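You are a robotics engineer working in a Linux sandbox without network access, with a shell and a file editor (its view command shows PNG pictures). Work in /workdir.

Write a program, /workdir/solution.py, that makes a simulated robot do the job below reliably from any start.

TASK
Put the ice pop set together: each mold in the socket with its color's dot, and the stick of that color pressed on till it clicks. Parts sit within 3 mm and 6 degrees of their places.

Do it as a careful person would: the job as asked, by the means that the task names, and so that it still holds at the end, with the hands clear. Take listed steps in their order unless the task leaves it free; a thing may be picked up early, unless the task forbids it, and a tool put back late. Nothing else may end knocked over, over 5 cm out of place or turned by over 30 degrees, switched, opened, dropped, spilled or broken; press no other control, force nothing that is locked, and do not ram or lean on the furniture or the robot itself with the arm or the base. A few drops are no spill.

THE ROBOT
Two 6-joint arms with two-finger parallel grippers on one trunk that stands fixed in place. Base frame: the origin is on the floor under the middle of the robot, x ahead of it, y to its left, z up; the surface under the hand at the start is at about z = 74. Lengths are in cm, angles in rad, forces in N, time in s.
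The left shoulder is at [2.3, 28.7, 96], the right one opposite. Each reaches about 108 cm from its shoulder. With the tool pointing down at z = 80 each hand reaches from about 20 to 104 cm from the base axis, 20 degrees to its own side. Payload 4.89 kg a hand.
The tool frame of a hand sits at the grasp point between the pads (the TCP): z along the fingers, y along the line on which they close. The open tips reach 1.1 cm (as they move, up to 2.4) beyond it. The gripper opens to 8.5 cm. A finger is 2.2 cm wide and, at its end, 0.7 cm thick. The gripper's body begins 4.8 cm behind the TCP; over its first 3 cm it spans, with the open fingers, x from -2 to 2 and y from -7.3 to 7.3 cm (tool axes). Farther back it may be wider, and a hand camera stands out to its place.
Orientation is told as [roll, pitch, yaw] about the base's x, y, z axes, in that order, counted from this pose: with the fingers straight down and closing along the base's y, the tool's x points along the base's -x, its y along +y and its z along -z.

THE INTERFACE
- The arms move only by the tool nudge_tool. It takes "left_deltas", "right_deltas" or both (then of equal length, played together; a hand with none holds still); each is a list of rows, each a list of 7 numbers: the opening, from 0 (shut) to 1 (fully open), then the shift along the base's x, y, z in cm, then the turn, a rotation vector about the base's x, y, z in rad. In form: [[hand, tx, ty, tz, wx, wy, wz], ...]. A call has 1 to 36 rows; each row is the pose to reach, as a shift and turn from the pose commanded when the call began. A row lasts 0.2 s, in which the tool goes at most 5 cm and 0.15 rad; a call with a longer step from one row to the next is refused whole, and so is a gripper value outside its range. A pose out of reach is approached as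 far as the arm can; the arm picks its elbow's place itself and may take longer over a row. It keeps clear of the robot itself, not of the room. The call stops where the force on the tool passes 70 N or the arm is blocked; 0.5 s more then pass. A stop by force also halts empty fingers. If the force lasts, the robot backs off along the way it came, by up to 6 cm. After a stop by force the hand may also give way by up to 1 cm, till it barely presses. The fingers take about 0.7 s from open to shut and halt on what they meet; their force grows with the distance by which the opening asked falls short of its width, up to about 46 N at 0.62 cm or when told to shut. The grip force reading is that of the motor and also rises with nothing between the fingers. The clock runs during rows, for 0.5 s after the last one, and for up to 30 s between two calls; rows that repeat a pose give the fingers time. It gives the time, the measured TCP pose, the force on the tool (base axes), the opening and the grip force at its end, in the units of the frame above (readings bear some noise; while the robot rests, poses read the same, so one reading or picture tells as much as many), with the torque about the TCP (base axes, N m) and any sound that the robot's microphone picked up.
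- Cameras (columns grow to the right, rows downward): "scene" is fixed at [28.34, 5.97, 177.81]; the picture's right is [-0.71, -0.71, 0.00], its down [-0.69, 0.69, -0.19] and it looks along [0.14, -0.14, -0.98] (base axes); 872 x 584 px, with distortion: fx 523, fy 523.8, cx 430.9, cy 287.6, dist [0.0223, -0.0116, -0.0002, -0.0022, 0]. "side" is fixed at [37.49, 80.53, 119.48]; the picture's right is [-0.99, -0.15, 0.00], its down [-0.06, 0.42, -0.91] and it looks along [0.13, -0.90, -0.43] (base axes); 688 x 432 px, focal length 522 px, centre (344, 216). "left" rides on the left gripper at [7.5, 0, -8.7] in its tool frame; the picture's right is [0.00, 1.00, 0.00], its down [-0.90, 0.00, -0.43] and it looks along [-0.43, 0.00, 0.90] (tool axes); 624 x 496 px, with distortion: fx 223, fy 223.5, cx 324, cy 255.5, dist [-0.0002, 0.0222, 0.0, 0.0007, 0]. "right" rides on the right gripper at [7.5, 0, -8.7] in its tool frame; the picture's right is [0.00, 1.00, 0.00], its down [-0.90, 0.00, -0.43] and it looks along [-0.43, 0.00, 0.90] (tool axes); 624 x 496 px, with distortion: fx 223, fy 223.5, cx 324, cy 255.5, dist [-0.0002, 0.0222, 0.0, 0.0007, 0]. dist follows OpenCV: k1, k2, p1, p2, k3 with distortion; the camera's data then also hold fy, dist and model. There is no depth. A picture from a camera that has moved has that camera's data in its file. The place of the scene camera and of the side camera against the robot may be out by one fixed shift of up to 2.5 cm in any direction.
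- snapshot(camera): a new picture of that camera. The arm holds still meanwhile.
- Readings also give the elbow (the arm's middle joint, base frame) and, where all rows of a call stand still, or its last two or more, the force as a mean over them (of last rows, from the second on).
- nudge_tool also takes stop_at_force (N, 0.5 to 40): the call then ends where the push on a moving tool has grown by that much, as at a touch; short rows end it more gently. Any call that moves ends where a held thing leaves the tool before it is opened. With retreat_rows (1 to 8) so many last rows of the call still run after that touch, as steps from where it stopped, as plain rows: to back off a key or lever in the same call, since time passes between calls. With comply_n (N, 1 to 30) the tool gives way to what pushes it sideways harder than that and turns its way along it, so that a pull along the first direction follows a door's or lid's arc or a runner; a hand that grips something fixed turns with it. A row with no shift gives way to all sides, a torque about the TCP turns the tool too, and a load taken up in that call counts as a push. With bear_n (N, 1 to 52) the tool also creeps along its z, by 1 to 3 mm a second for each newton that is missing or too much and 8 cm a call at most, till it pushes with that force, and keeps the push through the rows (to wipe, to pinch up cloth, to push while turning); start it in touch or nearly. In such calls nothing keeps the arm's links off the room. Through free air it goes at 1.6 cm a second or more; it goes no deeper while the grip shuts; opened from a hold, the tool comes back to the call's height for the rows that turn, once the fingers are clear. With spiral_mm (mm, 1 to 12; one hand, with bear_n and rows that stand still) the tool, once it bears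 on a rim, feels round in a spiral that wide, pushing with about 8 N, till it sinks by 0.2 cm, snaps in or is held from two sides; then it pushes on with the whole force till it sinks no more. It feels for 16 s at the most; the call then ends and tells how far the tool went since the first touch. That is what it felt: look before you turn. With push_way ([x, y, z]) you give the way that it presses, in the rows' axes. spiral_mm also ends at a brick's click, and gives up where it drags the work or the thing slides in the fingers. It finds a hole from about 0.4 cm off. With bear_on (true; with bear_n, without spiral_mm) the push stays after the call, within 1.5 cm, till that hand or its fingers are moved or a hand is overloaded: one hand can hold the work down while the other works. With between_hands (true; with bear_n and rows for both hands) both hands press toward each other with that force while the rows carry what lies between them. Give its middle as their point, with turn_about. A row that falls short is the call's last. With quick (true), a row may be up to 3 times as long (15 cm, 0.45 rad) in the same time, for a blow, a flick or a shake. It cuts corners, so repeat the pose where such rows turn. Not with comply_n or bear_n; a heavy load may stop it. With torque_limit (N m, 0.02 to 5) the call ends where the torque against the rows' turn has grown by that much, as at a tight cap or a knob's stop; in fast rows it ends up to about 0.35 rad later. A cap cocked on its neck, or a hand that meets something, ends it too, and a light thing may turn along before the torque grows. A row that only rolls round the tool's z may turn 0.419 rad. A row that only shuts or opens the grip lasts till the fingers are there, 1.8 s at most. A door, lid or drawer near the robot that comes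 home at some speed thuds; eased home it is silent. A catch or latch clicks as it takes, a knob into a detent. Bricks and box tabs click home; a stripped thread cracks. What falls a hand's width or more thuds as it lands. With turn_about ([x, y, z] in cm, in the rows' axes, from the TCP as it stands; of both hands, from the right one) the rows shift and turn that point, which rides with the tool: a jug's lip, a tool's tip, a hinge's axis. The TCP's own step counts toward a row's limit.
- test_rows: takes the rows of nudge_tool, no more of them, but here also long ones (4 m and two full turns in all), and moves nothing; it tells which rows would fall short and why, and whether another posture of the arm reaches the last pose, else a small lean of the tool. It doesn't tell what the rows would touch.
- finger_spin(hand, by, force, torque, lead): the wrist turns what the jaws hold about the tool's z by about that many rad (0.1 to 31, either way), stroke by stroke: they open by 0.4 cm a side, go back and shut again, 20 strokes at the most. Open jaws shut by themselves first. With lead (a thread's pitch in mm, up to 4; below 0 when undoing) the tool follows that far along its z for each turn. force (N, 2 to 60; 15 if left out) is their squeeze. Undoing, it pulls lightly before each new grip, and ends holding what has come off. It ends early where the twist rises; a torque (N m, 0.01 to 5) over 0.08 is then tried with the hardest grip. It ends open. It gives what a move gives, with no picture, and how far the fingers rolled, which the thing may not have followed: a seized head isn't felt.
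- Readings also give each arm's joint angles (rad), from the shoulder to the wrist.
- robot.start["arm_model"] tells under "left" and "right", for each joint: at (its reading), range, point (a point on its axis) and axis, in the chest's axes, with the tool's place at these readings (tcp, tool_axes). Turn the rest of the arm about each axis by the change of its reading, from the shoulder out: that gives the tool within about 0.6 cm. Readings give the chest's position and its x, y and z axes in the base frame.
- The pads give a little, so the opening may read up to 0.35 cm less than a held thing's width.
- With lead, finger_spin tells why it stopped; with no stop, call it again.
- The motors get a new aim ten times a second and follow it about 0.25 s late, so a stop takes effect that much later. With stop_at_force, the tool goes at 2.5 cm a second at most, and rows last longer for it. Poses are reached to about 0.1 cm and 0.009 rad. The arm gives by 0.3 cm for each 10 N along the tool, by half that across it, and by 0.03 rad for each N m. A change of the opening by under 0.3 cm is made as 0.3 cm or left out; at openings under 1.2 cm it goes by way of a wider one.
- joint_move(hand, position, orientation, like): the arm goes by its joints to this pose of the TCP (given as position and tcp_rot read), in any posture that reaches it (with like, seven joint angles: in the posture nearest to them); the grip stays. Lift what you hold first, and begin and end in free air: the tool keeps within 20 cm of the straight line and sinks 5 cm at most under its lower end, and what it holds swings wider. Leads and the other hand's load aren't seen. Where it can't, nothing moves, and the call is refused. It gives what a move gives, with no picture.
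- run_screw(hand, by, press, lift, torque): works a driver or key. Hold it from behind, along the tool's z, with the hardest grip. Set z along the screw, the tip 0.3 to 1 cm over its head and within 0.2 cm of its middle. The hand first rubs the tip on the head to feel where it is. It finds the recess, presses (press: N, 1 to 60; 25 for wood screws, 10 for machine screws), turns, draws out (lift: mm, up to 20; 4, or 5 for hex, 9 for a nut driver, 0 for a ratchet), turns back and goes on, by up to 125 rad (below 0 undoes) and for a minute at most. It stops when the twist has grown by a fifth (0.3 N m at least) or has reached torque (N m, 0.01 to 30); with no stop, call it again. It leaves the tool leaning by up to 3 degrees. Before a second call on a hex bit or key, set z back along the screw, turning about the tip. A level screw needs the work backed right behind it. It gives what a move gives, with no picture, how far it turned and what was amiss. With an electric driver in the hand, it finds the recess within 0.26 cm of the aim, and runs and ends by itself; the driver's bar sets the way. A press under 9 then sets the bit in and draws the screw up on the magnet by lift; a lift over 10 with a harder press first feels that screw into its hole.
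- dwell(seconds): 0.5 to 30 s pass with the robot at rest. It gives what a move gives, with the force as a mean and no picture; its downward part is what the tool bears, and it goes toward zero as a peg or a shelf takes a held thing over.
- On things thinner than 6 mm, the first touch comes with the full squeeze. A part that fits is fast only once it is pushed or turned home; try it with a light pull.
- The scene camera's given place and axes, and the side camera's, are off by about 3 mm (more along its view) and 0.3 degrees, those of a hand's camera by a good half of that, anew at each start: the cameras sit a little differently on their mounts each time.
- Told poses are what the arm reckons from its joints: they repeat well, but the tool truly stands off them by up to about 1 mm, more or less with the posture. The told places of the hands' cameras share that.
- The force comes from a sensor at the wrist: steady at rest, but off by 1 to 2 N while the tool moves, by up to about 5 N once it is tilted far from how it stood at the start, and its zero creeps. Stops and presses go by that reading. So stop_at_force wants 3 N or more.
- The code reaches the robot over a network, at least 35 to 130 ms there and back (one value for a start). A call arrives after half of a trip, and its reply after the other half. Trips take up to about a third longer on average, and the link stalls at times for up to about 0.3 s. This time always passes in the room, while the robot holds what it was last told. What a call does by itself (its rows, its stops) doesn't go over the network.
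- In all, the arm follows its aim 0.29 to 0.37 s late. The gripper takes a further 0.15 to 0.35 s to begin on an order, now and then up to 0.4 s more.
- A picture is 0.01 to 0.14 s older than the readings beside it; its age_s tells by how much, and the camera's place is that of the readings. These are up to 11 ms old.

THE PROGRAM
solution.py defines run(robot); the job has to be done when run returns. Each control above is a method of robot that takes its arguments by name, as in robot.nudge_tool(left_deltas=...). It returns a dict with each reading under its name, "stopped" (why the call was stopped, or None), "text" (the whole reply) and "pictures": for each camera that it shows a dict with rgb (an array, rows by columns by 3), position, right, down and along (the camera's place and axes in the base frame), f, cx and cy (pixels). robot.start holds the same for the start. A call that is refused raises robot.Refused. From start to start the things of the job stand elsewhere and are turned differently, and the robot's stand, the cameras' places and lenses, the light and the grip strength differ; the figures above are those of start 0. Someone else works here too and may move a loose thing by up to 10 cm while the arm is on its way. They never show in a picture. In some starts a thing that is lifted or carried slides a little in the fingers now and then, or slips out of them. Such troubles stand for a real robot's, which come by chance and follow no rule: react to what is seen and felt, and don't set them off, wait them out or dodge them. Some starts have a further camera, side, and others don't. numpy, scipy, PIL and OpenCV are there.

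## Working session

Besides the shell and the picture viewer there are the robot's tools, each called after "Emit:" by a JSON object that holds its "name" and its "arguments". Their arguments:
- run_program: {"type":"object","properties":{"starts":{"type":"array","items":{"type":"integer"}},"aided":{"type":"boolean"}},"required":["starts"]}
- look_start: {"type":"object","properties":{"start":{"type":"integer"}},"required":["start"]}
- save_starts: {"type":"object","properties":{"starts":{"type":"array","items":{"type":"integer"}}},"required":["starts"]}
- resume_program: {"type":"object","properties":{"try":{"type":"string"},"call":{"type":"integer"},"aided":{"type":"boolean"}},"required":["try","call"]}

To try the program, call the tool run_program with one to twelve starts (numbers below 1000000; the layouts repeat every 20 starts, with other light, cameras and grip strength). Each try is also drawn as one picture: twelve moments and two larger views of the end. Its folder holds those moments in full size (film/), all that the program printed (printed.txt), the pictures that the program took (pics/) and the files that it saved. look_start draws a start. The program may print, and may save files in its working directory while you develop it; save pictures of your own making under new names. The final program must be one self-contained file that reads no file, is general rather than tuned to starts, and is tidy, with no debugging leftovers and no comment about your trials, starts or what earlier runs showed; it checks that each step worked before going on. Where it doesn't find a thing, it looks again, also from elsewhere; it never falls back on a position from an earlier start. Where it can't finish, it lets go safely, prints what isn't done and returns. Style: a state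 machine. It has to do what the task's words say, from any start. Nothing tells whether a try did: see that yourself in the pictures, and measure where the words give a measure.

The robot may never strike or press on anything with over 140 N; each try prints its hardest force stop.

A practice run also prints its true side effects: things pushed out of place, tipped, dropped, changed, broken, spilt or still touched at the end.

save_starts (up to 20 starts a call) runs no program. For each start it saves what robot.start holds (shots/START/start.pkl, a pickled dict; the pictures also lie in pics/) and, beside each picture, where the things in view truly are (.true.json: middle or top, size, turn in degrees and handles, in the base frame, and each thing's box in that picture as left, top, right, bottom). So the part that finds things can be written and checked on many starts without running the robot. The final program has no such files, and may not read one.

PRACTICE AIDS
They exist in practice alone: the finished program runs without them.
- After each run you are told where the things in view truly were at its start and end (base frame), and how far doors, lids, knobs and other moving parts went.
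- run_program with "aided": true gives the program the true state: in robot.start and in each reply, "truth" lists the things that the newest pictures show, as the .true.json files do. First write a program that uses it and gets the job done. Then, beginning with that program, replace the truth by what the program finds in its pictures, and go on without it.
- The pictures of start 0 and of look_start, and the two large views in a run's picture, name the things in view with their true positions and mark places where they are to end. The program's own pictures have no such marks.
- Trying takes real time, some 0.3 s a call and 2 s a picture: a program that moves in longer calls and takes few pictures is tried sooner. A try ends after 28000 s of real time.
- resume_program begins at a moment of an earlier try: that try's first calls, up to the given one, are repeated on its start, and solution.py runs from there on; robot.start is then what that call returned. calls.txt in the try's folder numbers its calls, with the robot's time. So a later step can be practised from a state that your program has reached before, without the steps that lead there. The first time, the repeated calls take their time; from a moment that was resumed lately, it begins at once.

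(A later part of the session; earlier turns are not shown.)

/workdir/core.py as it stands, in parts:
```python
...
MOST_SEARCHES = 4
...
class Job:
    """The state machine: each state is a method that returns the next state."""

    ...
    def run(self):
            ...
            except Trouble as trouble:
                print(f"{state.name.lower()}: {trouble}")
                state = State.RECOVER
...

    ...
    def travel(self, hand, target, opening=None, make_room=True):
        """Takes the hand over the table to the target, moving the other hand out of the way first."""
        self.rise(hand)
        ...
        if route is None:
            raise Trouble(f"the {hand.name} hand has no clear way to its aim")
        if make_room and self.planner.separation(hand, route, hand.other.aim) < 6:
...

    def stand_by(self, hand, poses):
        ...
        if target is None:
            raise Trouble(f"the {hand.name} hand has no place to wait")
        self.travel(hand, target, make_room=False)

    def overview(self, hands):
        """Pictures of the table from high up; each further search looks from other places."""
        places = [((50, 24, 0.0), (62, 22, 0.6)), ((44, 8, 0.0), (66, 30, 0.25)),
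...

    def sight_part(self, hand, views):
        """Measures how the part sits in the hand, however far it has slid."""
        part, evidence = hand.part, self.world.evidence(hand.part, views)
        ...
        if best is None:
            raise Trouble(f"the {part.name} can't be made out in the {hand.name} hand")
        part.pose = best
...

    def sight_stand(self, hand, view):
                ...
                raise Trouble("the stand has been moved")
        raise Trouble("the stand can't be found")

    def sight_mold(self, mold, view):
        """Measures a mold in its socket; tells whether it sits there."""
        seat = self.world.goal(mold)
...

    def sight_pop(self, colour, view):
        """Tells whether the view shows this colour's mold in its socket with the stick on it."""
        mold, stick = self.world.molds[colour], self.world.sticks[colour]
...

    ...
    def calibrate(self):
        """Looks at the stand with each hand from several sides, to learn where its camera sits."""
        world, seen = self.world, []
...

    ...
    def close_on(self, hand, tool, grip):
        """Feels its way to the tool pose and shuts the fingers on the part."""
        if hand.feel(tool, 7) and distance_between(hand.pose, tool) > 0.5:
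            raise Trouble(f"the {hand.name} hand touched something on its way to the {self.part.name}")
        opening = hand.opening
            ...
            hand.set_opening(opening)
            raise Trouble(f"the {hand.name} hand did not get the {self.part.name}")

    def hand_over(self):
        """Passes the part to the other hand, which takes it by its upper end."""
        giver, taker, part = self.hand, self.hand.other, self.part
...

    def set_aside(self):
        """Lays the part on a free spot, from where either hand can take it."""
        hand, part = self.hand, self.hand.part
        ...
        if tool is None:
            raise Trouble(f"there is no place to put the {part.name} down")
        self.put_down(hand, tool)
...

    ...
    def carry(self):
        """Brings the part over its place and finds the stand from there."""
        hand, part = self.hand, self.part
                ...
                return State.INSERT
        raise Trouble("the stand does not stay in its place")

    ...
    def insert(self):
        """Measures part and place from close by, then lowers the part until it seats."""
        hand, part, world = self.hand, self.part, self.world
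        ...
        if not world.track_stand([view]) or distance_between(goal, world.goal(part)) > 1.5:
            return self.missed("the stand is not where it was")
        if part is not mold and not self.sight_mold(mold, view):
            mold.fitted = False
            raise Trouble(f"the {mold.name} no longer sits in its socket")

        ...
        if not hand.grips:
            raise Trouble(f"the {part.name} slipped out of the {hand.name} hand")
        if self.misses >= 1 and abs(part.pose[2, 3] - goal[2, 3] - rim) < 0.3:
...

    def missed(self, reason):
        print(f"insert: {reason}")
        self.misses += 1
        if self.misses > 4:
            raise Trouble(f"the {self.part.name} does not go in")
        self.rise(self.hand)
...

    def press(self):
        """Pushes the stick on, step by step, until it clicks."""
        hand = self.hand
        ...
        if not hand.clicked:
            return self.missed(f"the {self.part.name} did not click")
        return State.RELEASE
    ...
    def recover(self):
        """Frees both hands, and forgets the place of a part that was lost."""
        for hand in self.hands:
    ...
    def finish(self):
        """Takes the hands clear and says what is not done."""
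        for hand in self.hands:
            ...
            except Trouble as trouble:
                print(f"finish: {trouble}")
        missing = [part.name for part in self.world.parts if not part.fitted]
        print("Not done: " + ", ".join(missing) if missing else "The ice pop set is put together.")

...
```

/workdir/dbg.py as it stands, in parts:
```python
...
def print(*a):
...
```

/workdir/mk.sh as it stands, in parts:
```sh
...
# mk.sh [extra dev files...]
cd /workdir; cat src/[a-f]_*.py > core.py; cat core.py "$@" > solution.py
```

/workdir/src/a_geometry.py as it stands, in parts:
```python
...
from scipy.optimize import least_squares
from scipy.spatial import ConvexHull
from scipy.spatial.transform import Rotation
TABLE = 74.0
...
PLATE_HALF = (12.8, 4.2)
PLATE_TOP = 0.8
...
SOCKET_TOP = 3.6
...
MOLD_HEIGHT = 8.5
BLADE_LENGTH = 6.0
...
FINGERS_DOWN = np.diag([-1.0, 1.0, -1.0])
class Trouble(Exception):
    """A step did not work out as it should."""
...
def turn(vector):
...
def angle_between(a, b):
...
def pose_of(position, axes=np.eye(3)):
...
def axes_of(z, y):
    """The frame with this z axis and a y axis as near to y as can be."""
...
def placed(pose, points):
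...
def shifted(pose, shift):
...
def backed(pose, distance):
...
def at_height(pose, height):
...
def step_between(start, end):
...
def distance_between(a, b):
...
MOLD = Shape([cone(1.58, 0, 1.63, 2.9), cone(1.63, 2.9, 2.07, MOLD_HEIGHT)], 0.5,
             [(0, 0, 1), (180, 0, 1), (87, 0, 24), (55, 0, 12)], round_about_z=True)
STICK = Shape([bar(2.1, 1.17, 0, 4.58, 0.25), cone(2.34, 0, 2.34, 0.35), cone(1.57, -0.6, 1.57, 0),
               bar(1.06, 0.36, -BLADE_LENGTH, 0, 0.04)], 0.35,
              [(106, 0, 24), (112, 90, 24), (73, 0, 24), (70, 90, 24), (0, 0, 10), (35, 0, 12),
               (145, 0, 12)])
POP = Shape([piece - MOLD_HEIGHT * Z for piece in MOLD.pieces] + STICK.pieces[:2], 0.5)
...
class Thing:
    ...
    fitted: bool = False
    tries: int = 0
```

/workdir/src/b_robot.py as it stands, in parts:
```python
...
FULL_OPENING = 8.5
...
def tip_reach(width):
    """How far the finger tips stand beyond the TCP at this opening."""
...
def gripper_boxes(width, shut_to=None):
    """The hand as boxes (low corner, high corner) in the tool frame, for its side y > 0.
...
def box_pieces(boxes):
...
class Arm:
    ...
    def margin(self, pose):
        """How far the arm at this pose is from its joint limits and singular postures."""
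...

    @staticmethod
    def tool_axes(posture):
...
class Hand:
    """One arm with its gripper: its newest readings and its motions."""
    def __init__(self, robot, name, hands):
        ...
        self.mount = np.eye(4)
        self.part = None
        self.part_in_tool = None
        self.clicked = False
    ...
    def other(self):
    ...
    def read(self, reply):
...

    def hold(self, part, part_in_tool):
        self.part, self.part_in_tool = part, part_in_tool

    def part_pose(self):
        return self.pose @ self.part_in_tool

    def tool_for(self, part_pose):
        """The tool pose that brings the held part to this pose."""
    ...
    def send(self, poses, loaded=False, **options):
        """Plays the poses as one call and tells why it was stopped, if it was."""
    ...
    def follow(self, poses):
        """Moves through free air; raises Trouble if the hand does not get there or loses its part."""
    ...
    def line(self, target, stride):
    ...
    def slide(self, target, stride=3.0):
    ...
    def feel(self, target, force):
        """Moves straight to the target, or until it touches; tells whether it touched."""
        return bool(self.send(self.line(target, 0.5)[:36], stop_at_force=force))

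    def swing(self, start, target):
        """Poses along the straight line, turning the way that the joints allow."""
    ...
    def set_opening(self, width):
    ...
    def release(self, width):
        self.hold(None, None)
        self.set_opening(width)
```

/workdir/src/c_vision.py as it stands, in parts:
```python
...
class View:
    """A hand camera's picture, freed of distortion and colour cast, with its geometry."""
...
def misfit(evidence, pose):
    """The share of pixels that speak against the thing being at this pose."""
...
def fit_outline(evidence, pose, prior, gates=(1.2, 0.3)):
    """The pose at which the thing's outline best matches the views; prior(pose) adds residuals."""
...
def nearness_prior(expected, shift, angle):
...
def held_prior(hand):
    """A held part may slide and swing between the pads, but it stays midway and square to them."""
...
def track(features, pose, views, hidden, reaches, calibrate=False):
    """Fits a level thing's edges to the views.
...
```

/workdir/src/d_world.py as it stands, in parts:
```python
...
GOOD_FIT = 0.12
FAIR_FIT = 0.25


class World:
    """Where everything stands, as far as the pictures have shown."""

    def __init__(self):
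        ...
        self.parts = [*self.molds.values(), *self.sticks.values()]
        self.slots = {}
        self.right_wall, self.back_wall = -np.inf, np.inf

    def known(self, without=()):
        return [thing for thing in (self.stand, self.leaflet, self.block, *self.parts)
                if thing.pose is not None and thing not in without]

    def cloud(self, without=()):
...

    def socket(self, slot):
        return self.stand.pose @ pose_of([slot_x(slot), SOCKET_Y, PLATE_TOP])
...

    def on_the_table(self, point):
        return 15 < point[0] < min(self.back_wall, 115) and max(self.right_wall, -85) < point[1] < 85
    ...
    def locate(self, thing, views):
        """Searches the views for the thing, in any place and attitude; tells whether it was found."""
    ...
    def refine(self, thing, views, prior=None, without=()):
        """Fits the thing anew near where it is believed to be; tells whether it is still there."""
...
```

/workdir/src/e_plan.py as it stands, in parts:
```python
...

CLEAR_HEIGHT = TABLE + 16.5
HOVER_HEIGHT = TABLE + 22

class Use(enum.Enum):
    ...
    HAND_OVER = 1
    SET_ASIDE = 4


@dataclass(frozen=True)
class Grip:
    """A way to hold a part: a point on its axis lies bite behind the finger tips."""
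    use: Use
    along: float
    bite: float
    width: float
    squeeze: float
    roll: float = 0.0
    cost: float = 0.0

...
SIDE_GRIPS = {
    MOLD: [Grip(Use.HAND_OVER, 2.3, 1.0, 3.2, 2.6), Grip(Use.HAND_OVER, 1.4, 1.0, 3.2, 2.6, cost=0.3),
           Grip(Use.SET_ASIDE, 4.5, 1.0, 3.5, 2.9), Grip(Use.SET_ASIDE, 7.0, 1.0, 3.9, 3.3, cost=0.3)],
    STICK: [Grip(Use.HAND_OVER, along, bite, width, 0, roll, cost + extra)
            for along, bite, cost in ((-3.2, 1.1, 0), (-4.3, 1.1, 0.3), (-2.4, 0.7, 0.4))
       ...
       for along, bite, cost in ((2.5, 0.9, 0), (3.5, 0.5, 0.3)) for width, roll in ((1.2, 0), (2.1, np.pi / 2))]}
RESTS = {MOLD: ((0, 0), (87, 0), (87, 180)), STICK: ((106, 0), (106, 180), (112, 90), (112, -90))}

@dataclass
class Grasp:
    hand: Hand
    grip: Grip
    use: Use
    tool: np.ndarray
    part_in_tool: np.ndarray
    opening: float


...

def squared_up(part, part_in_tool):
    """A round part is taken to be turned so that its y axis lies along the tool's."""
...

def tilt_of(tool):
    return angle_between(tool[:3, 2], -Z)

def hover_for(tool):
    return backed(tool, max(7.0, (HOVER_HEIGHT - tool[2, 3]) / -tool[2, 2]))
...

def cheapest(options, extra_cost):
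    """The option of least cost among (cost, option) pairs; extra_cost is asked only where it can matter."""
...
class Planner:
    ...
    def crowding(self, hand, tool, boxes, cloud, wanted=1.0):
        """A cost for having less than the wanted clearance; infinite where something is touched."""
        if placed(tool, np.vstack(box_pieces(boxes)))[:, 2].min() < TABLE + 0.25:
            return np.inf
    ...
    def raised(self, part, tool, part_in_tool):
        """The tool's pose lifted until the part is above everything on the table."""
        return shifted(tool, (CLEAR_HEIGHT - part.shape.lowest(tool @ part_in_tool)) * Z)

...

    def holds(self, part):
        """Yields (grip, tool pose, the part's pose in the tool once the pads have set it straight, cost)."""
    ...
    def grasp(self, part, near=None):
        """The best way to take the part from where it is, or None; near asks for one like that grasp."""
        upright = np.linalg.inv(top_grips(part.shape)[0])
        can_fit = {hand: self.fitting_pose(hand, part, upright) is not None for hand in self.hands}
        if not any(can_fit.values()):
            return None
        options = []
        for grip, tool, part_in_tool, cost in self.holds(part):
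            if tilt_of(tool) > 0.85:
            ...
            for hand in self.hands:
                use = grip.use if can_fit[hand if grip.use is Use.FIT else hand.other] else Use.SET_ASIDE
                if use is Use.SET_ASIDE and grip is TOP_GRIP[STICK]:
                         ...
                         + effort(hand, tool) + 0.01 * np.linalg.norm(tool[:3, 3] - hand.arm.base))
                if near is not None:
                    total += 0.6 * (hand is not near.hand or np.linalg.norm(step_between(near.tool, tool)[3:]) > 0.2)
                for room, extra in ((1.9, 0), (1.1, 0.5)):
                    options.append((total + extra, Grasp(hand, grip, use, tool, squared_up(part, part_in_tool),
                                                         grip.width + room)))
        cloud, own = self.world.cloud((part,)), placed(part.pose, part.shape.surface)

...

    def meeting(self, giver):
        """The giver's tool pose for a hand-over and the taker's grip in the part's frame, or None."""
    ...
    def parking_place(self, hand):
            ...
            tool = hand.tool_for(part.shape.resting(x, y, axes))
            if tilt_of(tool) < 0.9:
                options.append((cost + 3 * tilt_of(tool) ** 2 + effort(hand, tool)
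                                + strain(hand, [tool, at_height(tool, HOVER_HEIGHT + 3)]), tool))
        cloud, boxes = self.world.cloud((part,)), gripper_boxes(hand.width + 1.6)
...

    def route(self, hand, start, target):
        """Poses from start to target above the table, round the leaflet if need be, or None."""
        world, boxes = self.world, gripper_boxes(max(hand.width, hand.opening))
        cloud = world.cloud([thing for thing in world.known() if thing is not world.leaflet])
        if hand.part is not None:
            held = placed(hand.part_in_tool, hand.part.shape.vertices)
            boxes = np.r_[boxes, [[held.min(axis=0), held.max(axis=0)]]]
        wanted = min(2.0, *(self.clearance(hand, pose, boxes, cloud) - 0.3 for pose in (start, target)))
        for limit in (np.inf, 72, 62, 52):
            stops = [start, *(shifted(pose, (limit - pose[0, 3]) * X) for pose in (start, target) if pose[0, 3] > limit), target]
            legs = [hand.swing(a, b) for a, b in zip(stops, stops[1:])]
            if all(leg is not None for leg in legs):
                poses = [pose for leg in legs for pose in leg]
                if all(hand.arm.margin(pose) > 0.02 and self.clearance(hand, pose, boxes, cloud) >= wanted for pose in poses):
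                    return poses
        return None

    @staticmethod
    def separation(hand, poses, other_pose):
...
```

```bash
cd /workdir && grep -c set_aside runs/011_start16/log.txt; cp -r src src_v1 && python - <<'E'
def sub(p,*pairs):
    s=open(p).read()
    for a,b in pairs:
        assert s.count(a)==1,(p,a,s.count(a))
        s=s.replace(a,b)
    open(p,'w').write(s)
def cut(p,a,b,new):
    s=open(p).read(); i=s.index(a); j=s.index(b,i) if b else len(s); open(p,'w').write(s[:i]+new+s[j:])

sub('src/a_geometry.py',("    tries: int = 0\n","    tries: int = 0\n    searches: int = 0\n"),
    ("(145, 0, 12)])","(145, 0, 12), (180, 0, 6)])"))

sub('src/d_world.py',
("FAIR_FIT = 0.25\n","FAIR_FIT = 0.25\nMOST_SEARCHES = 4\nCLEAR_HEIGHT = TABLE + 16.5\n"),
("        self.slots = {}\n","        self.things = [self.stand, self.leaflet, self.block, *self.parts]\n        self.slots = {}\n"),
("""        return [thing for thing in (self.stand, self.leaflet, self.block, *self.parts)
                if thing.pose is not None and thing not in without]
""","""        return [thing for thing in self.things if thing.pose is not None and thing not in without]

    def missing(self):
        \"\"\"The things whose places are not known and that are still worth a search.\"\"\"
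        return [thing for thing in self.things if thing.pose is None and thing.searches < MOST_SEARCHES]
"""),
("    def socket(self, slot):","""    def clear_height(self, part):
        \"\"\"The height at which the part passes over everything but the leaflet.\"\"\"
        if any(thing.pose is None for thing in self.things):
            return CLEAR_HEIGHT
        return self.cloud((self.leaflet, part))[:, 2].max() + 2.2

    def socket(self, slot):"""),
("    def on_the_table(self","""    def blockers(self, part):
        \"\"\"The loose parts that lie on or over the part's socket.\"\"\"
        centre = self.socket(self.slots[part.colour])[:2, 3]
        return [other for other in self.parts if other is not part and other.pose is not None and not other.fitted
                and np.linalg.norm(placed(other.pose, other.shape.surface)[:, :2] - centre, axis=1).min() < 2.3]

    def by_the_stand(self, part):
        local = placed(np.linalg.inv(self.stand.pose) @ part.pose, part.shape.surface)
        return (np.abs(local[:, :2]) < np.add(PLATE_HALF, 3)).all(axis=1).any()

    def on_the_table(self"""))

p='src/e_plan.py'
sub(p,("CLEAR_HEIGHT = TABLE + 16.5\n",""),
("    SET_ASIDE = 4\n","    SET_ASIDE = 4\n    DRAG = 9\n"),
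("""    MOLD: [Grip(Use.HAND_OVER, 2.3, 1.0, 3.2, 2.6), Grip(Use.HAND_OVER, 1.4, 1.0, 3.2, 2.6, cost=0.3),
           Grip(Use.SET_ASIDE, 4.5, 1.0, 3.5, 2.9), Grip(Use.SET_ASIDE, 7.0, 1.0, 3.9, 3.3, cost=0.3)],
""","""    MOLD: [Grip(use, along, bite, width, width - 0.6, cost=cost + extra)
           for use, along, width, cost in ((Use.HAND_OVER, 2.3, 3.2, 0), (Use.HAND_OVER, 1.4, 3.2, 0.3),
                                           (Use.SET_ASIDE, 4.5, 3.5, 0), (Use.SET_ASIDE, 7.0, 3.9, 0.3))
           for bite, extra in ((1.0, 0), (0.5, 1.0))],
"""),
("""    grip: Grip
    use: Use
    tool: np.ndarray
    part_in_tool: np.ndarray
    opening: float
""","""    use: Use
    tool: np.ndarray
    opening: float
    grip: Grip = None
    part_in_tool: np.ndarray = None
    stroke: np.ndarray = None
"""),
("""class Grasp:
""","""class Grasp:
    \"\"\"How a hand goes for a part: with a grip, or with shut fingers that drag it by a stroke.\"\"\"
"""),
("(CLEAR_HEIGHT - part.shape.lowest(tool @ part_in_tool))","(self.world.clear_height(part) - part.shape.lowest(tool @ part_in_tool))"),
("if placed(tool, np.vstack(box_pieces(boxes)))[:, 2].min() < TABLE + 0.25:","if lowest_point(tool, boxes) < TABLE + 0.25:"),
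("def hover_for(tool):","""def lowest_point(tool, boxes):
    return placed(tool, np.vstack(box_pieces(boxes)))[:, 2].min()


def hover_for(tool):"""),
("    def holds(self, part):",'''    def fitters(self, part):
        """The hands that could put the part in its place as things stand."""
        world = self.world
        if world.blockers(part) or (part.shape is STICK and not world.molds[part.colour].fitted):
            return []
        upright = np.linalg.inv(top_grips(part.shape)[0])
        return [hand for hand in self.hands if self.fitting_pose(hand, part, upright) is not None]

    def holds(self, part):'''),
("""        upright = np.linalg.inv(top_grips(part.shape)[0])
        can_fit = {hand: self.fitting_pose(hand, part, upright) is not None for hand in self.hands}
        if not any(can_fit.values()):
            return None
        options = []
""","""        fitters, options = self.fitters(part), []
"""),
("use = grip.use if can_fit[hand if grip.use is Use.FIT else hand.other] else Use.SET_ASIDE","use = grip.use if (hand if grip.use is Use.FIT else hand.other) in fitters else Use.SET_ASIDE"),
("""                if near is not None:
                    total += 0.6 * (hand is not near.hand or np.linalg.norm(step_between(near.tool, tool)[3:]) > 0.2)
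                for room, extra in ((1.9, 0), (1.1, 0.5)):
                    options.append((total + extra, Grasp(hand, grip, use, tool, squared_up(part, part_in_tool),
                                                         grip.width + room)))
""","""                if total < np.inf:
                    total += novelty(hand, tool, near)
                    options += [(total + extra, Grasp(hand, use, tool, grip.width + room, grip, part_in_tool))
                                for room, extra in ((1.9, 0), (1.1, 0.5))]
"""),
("def cheapest(options",'''def novelty(hand, tool, near):
    """A cost for giving up the grasp that was planned before, if there is one."""
    return 0.6 * (near is not None and (hand is not near.hand or np.linalg.norm(step_between(near.tool, tool)[3:]) > 0.2))


def cheapest(options'''),
("    def meeting(self, giver):",'''    def drag(self, part, near=None):
        """The best way to roll or slide the part into the open under the shut finger tips, or None."""
        cloud, own = self.world.cloud((part,)), placed(part.pose, part.shape.surface)
        middle, axis = placed(part.pose, part.shape.middle), part.pose[:3, 2]
        top = own[np.argmax(own[:, 2] - 0.3 * np.linalg.norm((own - middle)[:, :2], axis=1))]
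        around, boxes, options = cKDTree(cloud), gripper_boxes(0), []
        for bearing in np.arctan2(axis[1], axis[0]) + np.arange(12) * np.pi / 6:
            way = turn(bearing * Z) @ X
            room = np.mean([min(around.query(own[::5] + length * way)[0].min(), 3) for length in (1.5, 3, 4.5)])
            for hand, side, behind, ahead, across in itertools.product(self.hands, (1, -1), (1.4, 0.8, 0.2),
                                                                       (0, 0.3), (0, 0.45, -0.45)):
                axes = axes_of(-Z - ahead * way - across * np.cross(Z, way), side * np.cross(Z, way))
                tool = pose_of(top - behind * way - tip_reach(0) * axes[:, 2], axes)
                tool = shifted(tool, (top[2] - lowest_point(tool, boxes)) * Z)
                stroke = way * (1.8 if ahead else 1.7 * (behind + 1.1))
                cost = (2 * (3 - room) + abs(way @ axis) - 0.4 * np.linalg.norm(stroke) + 3 * tilt_of(tool) ** 2
                        + strain(hand, [tool, hover_for(tool)]) + effort(hand, tool) + novelty(hand, tool, near))
                options.append((cost, Grasp(hand, Use.DRAG, tool, 0, stroke=stroke)))
        return cheapest(options, lambda drag: sum(self.crowding(drag.hand, tool, boxes, cloud)
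                                                  for tool in (drag.tool, shifted(drag.tool, drag.stroke))))

    def meeting(self, giver):'''))
cut(p,"    def route(self","    @staticmethod",'''    def route(self, hand, start, target):
        """Poses from start to target, over the things and round the leaflet if need be, or None."""
        cloud, boxes = self.world.cloud((hand.part,)), gripper_boxes(max(hand.width, hand.opening))
        if hand.part is not None:
            held = placed(hand.part_in_tool, hand.part.shape.vertices)
            boxes = np.r_[boxes, [[held.min(axis=0), held.max(axis=0)]]]
        wanted = min(1.8, *(self.clearance(hand, pose, boxes, cloud) - 0.3 for pose in (start, target)))
        for lift, limit in itertools.product((0, 4, 9), (np.inf, 72, 62, 52)):
            via = [shifted(pose, lift * Z - max(0.0, pose[0, 3] - limit) * X) for pose in (start, target)]
            stops = [start, *(pose for pose, end in zip(via, (start, target)) if distance_between(pose, end)), target]
            legs = [hand.swing(a, b) for a, b in zip(stops, stops[1:])]
            if all(leg is not None for leg in legs):
                poses = [pose for leg in legs for pose in leg]
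                if all(hand.arm.margin(pose) > 0.02 and self.clearance(hand, pose, boxes, cloud) >= wanted for pose in poses):
                    return poses
        return None

''')
sub('src/a_geometry.py',("import ConvexHull","import ConvexHull, cKDTree"))
E
cat > src/f_job.py <<'E'


# ----------------------------------------------------------------------------- state machine

MOST_STEPS = 600
MOST_TRIES = 12
MOST_TROUBLES = 6
MOST_PUSH = 54
LOOKOUTS = (((50, 24, 0.0), (62, 22, 0.6)), ((44, 8, 0.0), (66, 30, 0.25)),
            ((38, 36, 0.0), (70, 6, 0.2)), ((36, 14, -0.3), (60, 42, 0.3)))


class State(enum.Enum):
    SURVEY = enum.auto()
    CALIBRATE = enum.auto()
    CHOOSE = enum.auto()
    APPROACH = enum.auto()
    CLOSE_IN = enum.auto()
    PICK = enum.auto()
    DRAG = enum.auto()
    HAND_OVER = enum.auto()
    SET_ASIDE = enum.auto()
    CARRY = enum.auto()
    INSERT = enum.auto()
    PRESS = enum.auto()
    RELEASE = enum.auto()
    RECOVER = enum.auto()
    INSPECT = enum.auto()
    DONE = enum.auto()


class Job:
    """The state machine: each state is a method that returns the next state."""

    def __init__(self, robot):
        self.robot = robot
        self.hands = []
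        self.hands += [Hand(robot, name, self.hands) for name in ("left", "right")]
        self.world = World()
        self.planner = Planner(self.world, self.hands)
        self.survey_views = []
        self.hand = self.part = self.grasp = self.view = self.goal = None
        self.looks = self.misses = 0

    def run(self):
        state, troubles = State.SURVEY, 0
        for _ in range(MOST_STEPS):
            if state is State.DONE or troubles > MOST_TROUBLES:
                break
            try:
                state = getattr(self, state.name.lower())()
                troubles *= state not in (State.APPROACH, State.CARRY)
            except (Trouble, ValueError, cv2.error) as trouble:
                print(f"{state.name.lower()}: {trouble}")
                state, troubles = State.RECOVER, troubles + 1
        self.finish()

    # Looking and moving

    def look(self, hand):
        return View(self.robot.snapshot(camera=hand.name)["pictures"][hand.name], hand)

    def rise(self, hand):
        """Lifts the hand until neither it nor its part can meet what stands on the table."""
        lowest, wanted = lowest_point(hand.aim, gripper_boxes(hand.width)), CLEAR_HEIGHT
        if hand.part is not None:
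            lowest = min(lowest, hand.part.shape.lowest(hand.aim @ hand.part_in_tool))
            wanted = self.world.clear_height(hand.part)
        if wanted - lowest > 0.5:
            hand.slide(shifted(hand.aim, (wanted - lowest) * Z))

    def travel(self, hand, target, opening=None, make_room=True):
        """Takes the hand over the table to the target, moving the other hand out of the way first."""
        self.rise(hand)
        route = self.planner.route(hand, hand.aim, target)
        if route is None:
            raise Trouble(f"the {hand.name} hand has no clear way to its aim")
        if make_room and self.planner.separation(hand, route, hand.other.aim) < 6:
            self.stand_by(hand.other, route)
        if opening is not None:
            hand.opening = opening
        hand.follow(route)

    def stand_by(self, hand, poses):
        target = self.planner.waiting_pose(hand, poses)
        if target is None:
            raise Trouble(f"the {hand.name} hand has no place to wait")
        self.travel(hand, target, make_room=False)

    def overview(self, hands, search):
        """Pictures of the table from high up; each further search looks from other places."""
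        views = []
        for hand in hands:
            for x, y, pitch in LOOKOUTS[search % len(LOOKOUTS)]:
                pose = pose_of([x, hand.side * y, TABLE + 35], turn(-pitch * Y) @ FINGERS_DOWN)
                if strain(hand, [pose]) < np.inf and self.planner.route(hand, at_height(hand.aim, pose[2, 3]), pose):
                    self.travel(hand, pose, FULL_OPENING if hand.part is None else None)
                    views.append(self.look(hand))
        return views

    def sight_part(self, hand, views):
        """Measures how the part sits in the hand, however far it has slid."""
        part, evidence = hand.part, self.world.evidence(hand.part, views)
        best, least = None, FAIR_FIT
        for pitch, drop in ((0, 0), (0.25, 0), (-0.25, 0), (0, 1.0), (0.55, 0), (-0.55, 0)):
            start = hand.pose @ pose_of(drop * Z, turn(pitch * Y)) @ hand.part_in_tool
            pose = fit_outline(evidence, start, held_prior(hand))
            error = misfit(evidence, pose) + 0.015 * bool(pitch or drop)
            if error < least:
                best, least = pose, error
            if least < GOOD_FIT / 4:
                break
        if best is None:
            raise Trouble(f"the {part.name} can't be made out in the {hand.name} hand")
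        hand.hold(part, np.linalg.inv(hand.pose) @ best)

    def sight_stand(self, hand, view):
        """Measures the stand; tells whether the view showed it, and else searches for it."""
        world = self.world
        if world.track_stand([view]) or world.find_stand([view]):
            return True
        self.rise(hand)
        for search in range(MOST_SEARCHES):
            if world.find_stand(self.overview([hand.other, hand][:1 + (search > 0)], search)):
                return False
        raise Trouble("the stand can't be found")

    def sight_mold(self, mold, view):
        """Measures a mold in its socket; tells whether it sits there."""
        seat = self.world.goal(mold)
        mold.pose = seat
        found = self.world.refine(mold, [view], nearness_prior(seat, 0.06, 0.03))
        return found and distance_between(mold.pose, seat) < 0.4 and angle_between(mold.pose[:3, 2], Z) < 0.1

    def sight_pop(self, colour, view):
        """Tells whether the view shows this colour's mold in its socket with the stick on it."""
        mold, stick = self.world.molds[colour], self.world.sticks[colour]
        goal = pose_of(placed(self.world.goal(mold), MOLD_HEIGHT * Z), self.world.stand.pose[:3, :3])
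        pop = Thing(colour + " pop", POP, colour, goal)
        found = self.world.refine(pop, [view], nearness_prior(goal, 0.1, 0.02), (mold, stick))
        return found and distance_between(pop.pose, goal) < 0.5

    def stand_views(self, hand, stations):
        """Pictures of the stand from those of the stations (yaw, height) that the hand can take."""
        views, boxes = [], gripper_boxes(FULL_OPENING)
        for yaw, height in stations:
            axes = turn((yaw - 0.5 * hand.side) * Z) @ FINGERS_DOWN
            pose = pose_of(self.world.stand.pose[:3, 3] - 5 * axes[:, 0] + height * Z, axes)
            if strain(hand, [pose]) + self.planner.crowding(hand, pose, boxes, self.world.cloud(), 4) < 3:
                self.travel(hand, pose, FULL_OPENING)
                views.append(self.look(hand))
        return views

    # States

    def survey(self):
        """Looks the table over: at first for everything, then from elsewhere for what is still missing."""
        world, missing = self.world, self.world.missing()
        search = min((thing.searches for thing in missing), default=0)
        for thing in missing:
            thing.searches += 1
        views = self.overview(self.hands, search)
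        if not world.slots:
            self.survey_views += views
            world.find_walls(self.survey_views)
            world.find_leaflet(self.survey_views)
        if world.stand.pose is None or not world.track_stand(views):
            world.find_stand(views)
        if world.stand.pose is None:
            return State.SURVEY if world.stand in world.missing() else State.DONE
        for thing in (world.block, *world.parts):
            if not thing.fitted and (thing in missing or search == 0):
                world.locate(thing, views)
        for thing in world.known():
            thing.searches = 0
        return State.CHOOSE if world.slots else State.CALIBRATE

    def calibrate(self):
        """Looks at the stand with each hand from several sides, to learn where its camera sits."""
        world, seen = self.world, []
        for hand in self.hands:
            views = self.stand_views(hand, ((-1.5, 19), (0, 32), (0, 19), (1.5, 19)))
            if len(views) > 1:
                pose, met, visible, change = track(stand_features, world.stand.pose, views,
                                                   world.hiding(views, world.stand), (7, 4, 2.5), calibrate=True)
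                if met > 0.7 * visible:
                    hand.mount = hand.mount @ change
                    world.move_stand(pose)
                    seen += views
        world.stand.tries += 1
        if (seen or world.stand.tries > 2) and world.read_dots(seen or self.survey_views):
            return State.CHOOSE
        return State.SURVEY if world.stand.tries < MOST_SEARCHES else State.DONE

    def choose(self):
        """Picks the next part: the molds first, then the sticks; failing that, one to be moved aside."""
        world, planner = self.world, self.planner
        if world.missing():
            return State.SURVEY
        loose = [part for part in world.parts if not part.fitted and part.pose is not None and part.tries < MOST_TRIES]
        ready = [part for part in loose if planner.fitters(part)]
        in_the_way = [part for part in loose if part not in ready and world.by_the_stand(part)]
        turns = [(part, plan) for parts in ([part for part in ready if part.shape is MOLD], ready, in_the_way)
                 for plan in (planner.grasp, planner.drag) for part in parts]
        for part, plan in dict.fromkeys(turns):
            self.grasp = plan(part)
            if self.grasp is not None:
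                self.part, self.looks = part, 0
                part.tries += 1
                return State.APPROACH
        return State.INSPECT

    def replan(self, view):
        """Settles the grasp anew by what the view shows; gives the step from the one before."""
        part, before = self.part, self.grasp
        self.world.notice(view, (part,))
        self.grasp = self.planner.grasp(part, before) or self.planner.drag(part, before)
        if self.grasp is None:
            raise Trouble(f"there is no clear way to the {part.name}")
        return step_between(before.tool, self.grasp.tool) if self.grasp.hand is before.hand else np.full(6, np.inf)

    def approach(self):
        """Hovers over the part and looks at it and at what is near it."""
        self.hand = self.grasp.hand
        self.looks += 1
        if self.looks > 5:
            raise Trouble(f"the {self.part.name} does not look the same twice")
        self.travel(self.hand, hover_for(self.grasp.tool), self.grasp.opening)
        self.view = self.look(self.hand)
        if not self.world.locate(self.part, [self.view]):
            raise Trouble(f"the {self.part.name} is not where it was")
        step = self.replan(self.view)
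        return State.CLOSE_IN if np.linalg.norm(step[:3]) < 3 and np.linalg.norm(step[3:]) < 0.6 else State.APPROACH

    def close_in(self):
        """Looks once more from close by, and sets the hand right before the part."""
        hand = self.hand
        hand.opening = self.grasp.opening
        hand.slide(backed(self.grasp.tool, 6))
        view = self.look(hand)
        if not self.world.refine(self.part, [self.view, view]):
            return State.APPROACH
        if np.linalg.norm(self.replan(view)[3:]) > 0.3:
            return State.APPROACH
        hand.opening = self.grasp.opening
        hand.slide(backed(self.grasp.tool, 4.5))
        return State.DRAG if self.grasp.use is Use.DRAG else State.PICK

    def pick(self):
        """Takes the part and lifts it."""
        hand, grasp = self.hand, self.grasp
        self.close_on(hand, grasp.tool, grasp.grip)
        hand.hold(self.part, grasp.part_in_tool)
        hand.slide(shifted(hand.aim, 2 * Z), 1.0)
        self.rise(hand)
        self.misses = 0
        return {Use.FIT: State.CARRY, Use.HAND_OVER: State.HAND_OVER, Use.SET_ASIDE: State.SET_ASIDE}[grasp.use]

    def close_on(self, hand, tool, grip):
        """Feels its way to the tool pose and shuts the fingers on the part."""
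        if hand.feel(tool, 7) and distance_between(hand.pose, tool) > 0.5:
            raise Trouble(f"the {hand.name} hand touched something on its way to the {self.part.name}")
        opening = hand.opening
        hand.set_opening(grip.squeeze)
        if not hand.grips or hand.width > grip.width + 0.6:
            hand.set_opening(opening)
            raise Trouble(f"the {hand.name} hand did not get the {self.part.name}")

    def drag(self):
        """Rolls a part that can't be gripped where it lies into the open, under the finger tips."""
        hand, part, drag = self.hand, self.part, self.grasp
        hand.slide(shifted(drag.tool, 1.2 * Z), 1.5)
        if hand.feel(shifted(drag.tool, -0.8 * Z), 3.5):
            hand.send(hand.line(shifted(hand.aim, drag.stroke), 0.25), bear_n=4)
            hand.aim = hand.pose
        hand.slide(shifted(hand.aim, 2 * Z), 1.0)
        self.rise(hand)
        self.world.locate(part, [self.look(hand)])
        return State.CHOOSE

    def hand_over(self):
        """Passes the part to the other hand, which takes it by its upper end."""
        giver, taker, part = self.hand, self.hand.other, self.part
        top = TOP_GRIP[part.shape]
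        meeting = self.planner.meeting(giver)
        if meeting is None:
            return State.SET_ASIDE
        tool, grip = meeting
        self.travel(giver, tool)
        self.travel(taker, backed(part.pose @ grip, 14), top.width + 2, make_room=False)
        for distance in (6.5, 4.8):
            before = part.pose @ grip
            taker.slide(backed(before, distance))
            self.sight_part(giver, [self.look(giver), self.look(taker)])
            if part.shape.round_about_z:
                grip = grip_pose(top, -Z, before[:3, 1] @ part.pose[:3, :3])
            step = step_between(before, part.pose @ grip)
            if np.linalg.norm(step[:3]) < 1 and np.linalg.norm(step[3:]) < 0.15:
                break
        taker.slide(backed(part.pose @ grip, 4.8))
        self.close_on(taker, part.pose @ grip, top)
        taker.hold(part, np.linalg.inv(grip))
        self.hand = taker
        giver.release(giver.width + 1.6)
        giver.slide(backed(giver.aim, 9))
        return State.CARRY

    def set_aside(self):
        """Lays the part on a free spot, from where either hand can take it."""
        self.sight_part(self.hand, [self.look(self.hand)])
        self.put_down(self.hand)
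        return State.CHOOSE

    def put_down(self, hand):
        """Lowers the held part on a free spot until it touches, lets go and looks where it lies."""
        part, tool = hand.part, self.planner.parking_place(hand)
        if tool is None:
            raise Trouble(f"there is no place to put the {part.name} down")
        self.travel(hand, self.planner.raised(part, tool, hand.part_in_tool))
        hand.slide(shifted(tool, 2 * Z))
        hand.feel(shifted(tool, -1.0 * Z), 4)
        hand.release(hand.width + 1.6)
        hand.slide(backed(hand.aim, 4))
        self.rise(hand)
        self.world.locate(part, [self.look(hand)])

    def carry(self):
        """Brings the part over its place and finds the stand from there."""
        hand, part, stand = self.hand, self.part, self.world.stand
        for _ in range(4):
            self.goal = self.planner.fitting_pose(hand, part, hand.part_in_tool)
            if self.goal is None or self.world.blockers(part):
                return State.SET_ASIDE
            self.travel(hand, self.planner.raised(part, hand.tool_for(self.goal), hand.part_in_tool))
            view, before = self.look(hand), stand.pose
            if self.sight_stand(hand, view):
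                self.sight_part(hand, [view])
                self.world.notice(view, (part,))
                if distance_between(before, stand.pose) < 2 and before[:3, 0] @ stand.pose[:3, 0] > 0.98:
                    return State.SET_ASIDE if self.world.blockers(part) else State.INSERT
        raise Trouble("the stand does not stay in its place")

    def over_goal(self, height):
        """The tool's pose with the part so far above its place, by the newest measurements."""
        goal = self.world.goal(self.part)
        if self.part.shape.round_about_z:
            goal = pose_of(goal[:3, 3], self.goal[:3, :3])
        elif goal[:3, 0] @ self.goal[:3, 0] < 0:
            goal = goal @ pose_of(np.zeros(3), turn(np.pi * Z))
        return self.hand.tool_for(shifted(goal, height * Z))

    def insert(self):
        """Measures part and place from close by, then lowers the part until it seats."""
        hand, part, world = self.hand, self.part, self.world
        mold, before = world.molds[part.colour], world.goal(part)
        if part is mold:
            mouth = rim = SOCKET_TOP - PLATE_TOP
            hand.slide(self.over_goal(mouth + 1.5))
        else:
            mouth, rim = BLADE_LENGTH, 0.7
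            lookout = self.over_goal(mouth + 5)
            hand.slide(shifted(lookout, -2.5 * lookout[:3, 0]))
        view = self.look(hand)
        self.sight_part(hand, [view])
        if not world.track_stand([view]) or distance_between(before, world.goal(part)) > 1.5:
            return self.missed("the stand is not where it was")
        if part is not mold:
            if not self.sight_mold(mold, view):
                mold.fitted, mold.pose = False, None
                raise Trouble(f"the {mold.name} no longer sits in its socket")
            hand.slide(self.over_goal(mouth + 3))

        hand.clicked = False
        hand.slide(self.over_goal(mouth + 0.8))
        touched = hand.feel(self.over_goal(-0.7), 5)
        if self.misses and hand.grips and abs(self.height_left() - rim) < 0.3:
            hand.send([hand.aim] * 2, bear_n=9, spiral_mm=4)
            hand.aim = hand.pose
        if not hand.grips:
            raise Trouble(f"the {part.name} slipped out of the {hand.name} hand")
        if not hand.clicked and (not touched or self.height_left() > 0.9):
            return self.missed(f"the {part.name} stopped {self.height_left():.2f} cm above its seat")
        return State.RELEASE if part is mold else State.PRESS

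    def height_left(self):
        return self.part.pose[2, 3] - self.world.goal(self.part)[2, 3]

    def missed(self, reason):
        print(f"insert: {reason}")
        self.misses += 1
        if self.misses > 3:
            raise Trouble(f"the {self.part.name} does not go in")
        self.rise(self.hand)
        return State.CARRY

    def press(self):
        """Pushes the stick on, step by step, until it clicks."""
        hand = self.hand
        rest, idle = hand.aim, hand.force[2]
        for _ in range(12):
            if hand.clicked or hand.force[2] - idle > MOST_PUSH:
                break
            stride = 0.45 if hand.force[2] - idle < MOST_PUSH - 14 else 0.25
            if hand.send(hand.line(shifted(hand.aim, -stride * Z), 0.25), loaded=True):
                break
        hand.send(hand.line(at_height(hand.aim, min(rest[2, 3], hand.pose[2, 3] + 0.15)), 0.6), loaded=True)
        return State.RELEASE if hand.clicked else self.missed(f"the {self.part.name} did not click")

    def release(self):
        """Lets go of the seated part; a stick has clicked, and a mold is checked from above."""
        hand, part, world = self.hand, self.part, self.world
        hand.release(TOP_GRIP[part.shape].width + 1.4)
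        part.fitted, part.pose = True, world.goal(part)
        hand.aim = hand.pose
        hand.slide(shifted(hand.aim, 5 * Z), 2.0)
        hand.slide(shifted(at_height(hand.aim, HOVER_HEIGHT), -2 * hand.aim[:3, 0]))
        view = self.look(hand)
        if self.sight_stand(hand, view) and part.shape is MOLD and not self.sight_mold(part, view):
            part.fitted, part.pose = False, None
            raise Trouble(f"the {part.name} does not sit in its socket")
        return State.CHOOSE

    def recover(self):
        """Frees both hands, and forgets the place of a part that was lost."""
        for hand in self.hands:
            hand.aim = hand.pose
            if hand.part is not None and not hand.grips:
                hand.part.pose = None
                hand.release(hand.width + 2)
        for hand in sorted(self.hands, key=lambda hand: hand.part is not None):
            if hand.part is None and distance_between(hand.pose, hand.other.pose) < 12:
                hand.slide(backed(hand.aim, 9))
            self.rise(hand)
        for hand in self.hands:
            if hand.part is not None:
                self.put_down(hand)
        return State.CHOOSE if self.world.slots else State.SURVEY

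    def inspect(self):
        """Looks at the set from several sides; a pop that no picture shows in its place is not done."""
        world = self.world
        doubtful = {colour for colour, stick in world.sticks.items() if stick.fitted}
        for hand, yaw in itertools.product((self.hand, self.hand.other) if doubtful else (), (0, 1.2, -1.2)):
            for view in self.stand_views(hand, [(yaw, 27)]):
                if self.sight_stand(hand, view):
                    doubtful = {colour for colour in doubtful if not self.sight_pop(colour, view)}
            if not doubtful:
                break
        for colour in doubtful:
            world.sticks[colour].fitted, world.sticks[colour].tries = False, MOST_TRIES
        return State.DONE

    def finish(self):
        """Takes the hands clear and says what is not done."""
        middle = pose_of([52, 0, HOVER_HEIGHT], FINGERS_DOWN)
        for hand in self.hands:
            try:
                if hand.part is not None:
                    self.let_go(hand)
                self.stand_by(hand, [middle])
            except Trouble as trouble:
                print(f"finish: {trouble}")
        undone = [part.name for part in self.world.parts if not part.fitted]
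        print("Not done: " + ", ".join(undone) if undone else "The ice pop set is put together.")

    def let_go(self, hand):
        """Lowers the held part where it is until it touches, and opens the fingers."""
        hand.feel(shifted(hand.aim, (TABLE - 1 - hand.part.shape.lowest(hand.part_pose())) * Z), 4)
        hand.release(hand.width + 1.6)
        hand.slide(backed(hand.aim, 4))


def run(robot):
    Job(robot).run()
E
python - <<'E'
import os; os.chdir('/workdir')
def sub(p,*pairs):
    s=open(p).read()
    for a,b in pairs:
        assert s.count(a)==1,(p,a,s.count(a))
        s=s.replace(a,b)
    open(p,'w').write(s)
s=open('src/e_plan.py').read(); a=s.index('def squared_up'); b=s.index('def tilt_of'); open('src/e_plan.py','w').write(s[:a]+s[b:])
sub('src/b_robot.py',('''    def hold(self, part, part_in_tool):
        self.part, self.part_in_tool = part, part_in_tool
''','''    def hold(self, part, part_in_tool):
        """Notes what the hand holds; a round part counts as turned with its y axis along the tool's."""
        if part.shape.round_about_z:
            part_in_tool = pose_of(part_in_tool[:3, 3], axes_of(part_in_tool[:3, 2], Y))
        self.part, self.part_in_tool = part, part_in_tool
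        part.pose = self.part_pose()
'''),("        self.hold(None, None)\n","        self.part = None\n"),
("self.send(self.line(target, 0.5)[:36], stop_at_force=force)","self.send(self.line(target, max(0.5, distance_between(self.aim, target) / 30)), stop_at_force=force)"))
sub('src/e_plan.py',("""            if tilt_of(tool) < 0.9:
                options.append((cost + 3 * tilt_of(tool) ** 2 + effort(hand, tool)
""","""            if tilt_of(tool) < 0.9:
                options.append((cost + 3 * tilt_of(tool) ** 2 + effort(hand, tool) + 8 * (part.shape is STICK and tilt == 0)
"""),("(112, 90), (112, -90))}","(112, 90), (112, -90), (0, 0))}"))
E
sed -n '/def parking_place/,/def route/p' src/e_plan.py
```

```text
1
    def parking_place(self, hand):
        """The tool's pose with which the held part rests on a free spot, or None."""
        part, here = hand.part, hand.pose[:3, 3]
        spots = sorted((cost + 0.02 * np.hypot(x - here[0], y - here[1]), x, y) for cost, x, y in self.free_spots((part,)))
        options = []
        for (cost, x, y), (tilt, roll), yaw in itertools.product(spots[:5], RESTS[part.shape], np.arange(12) * np.pi / 6):
            axes = turn(yaw * Z) @ turn(np.radians(tilt) * Y) @ turn(np.radians(roll) * Z)
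            tool = hand.tool_for(part.shape.resting(x, y, axes))
            if tilt_of(tool) < 0.9:
                options.append((cost + 3 * tilt_of(tool) ** 2 + effort(hand, tool) + 8 * (part.shape is STICK and tilt == 0)
                                + strain(hand, [tool, at_height(tool, HOVER_HEIGHT + 3)]), tool))
        cloud, boxes = self.world.cloud((part,)), gripper_boxes(hand.width + 1.6)
        return cheapest(options, lambda tool: self.crowding(hand, tool, boxes, cloud, 2))

    def route(self, hand, start, target):
```

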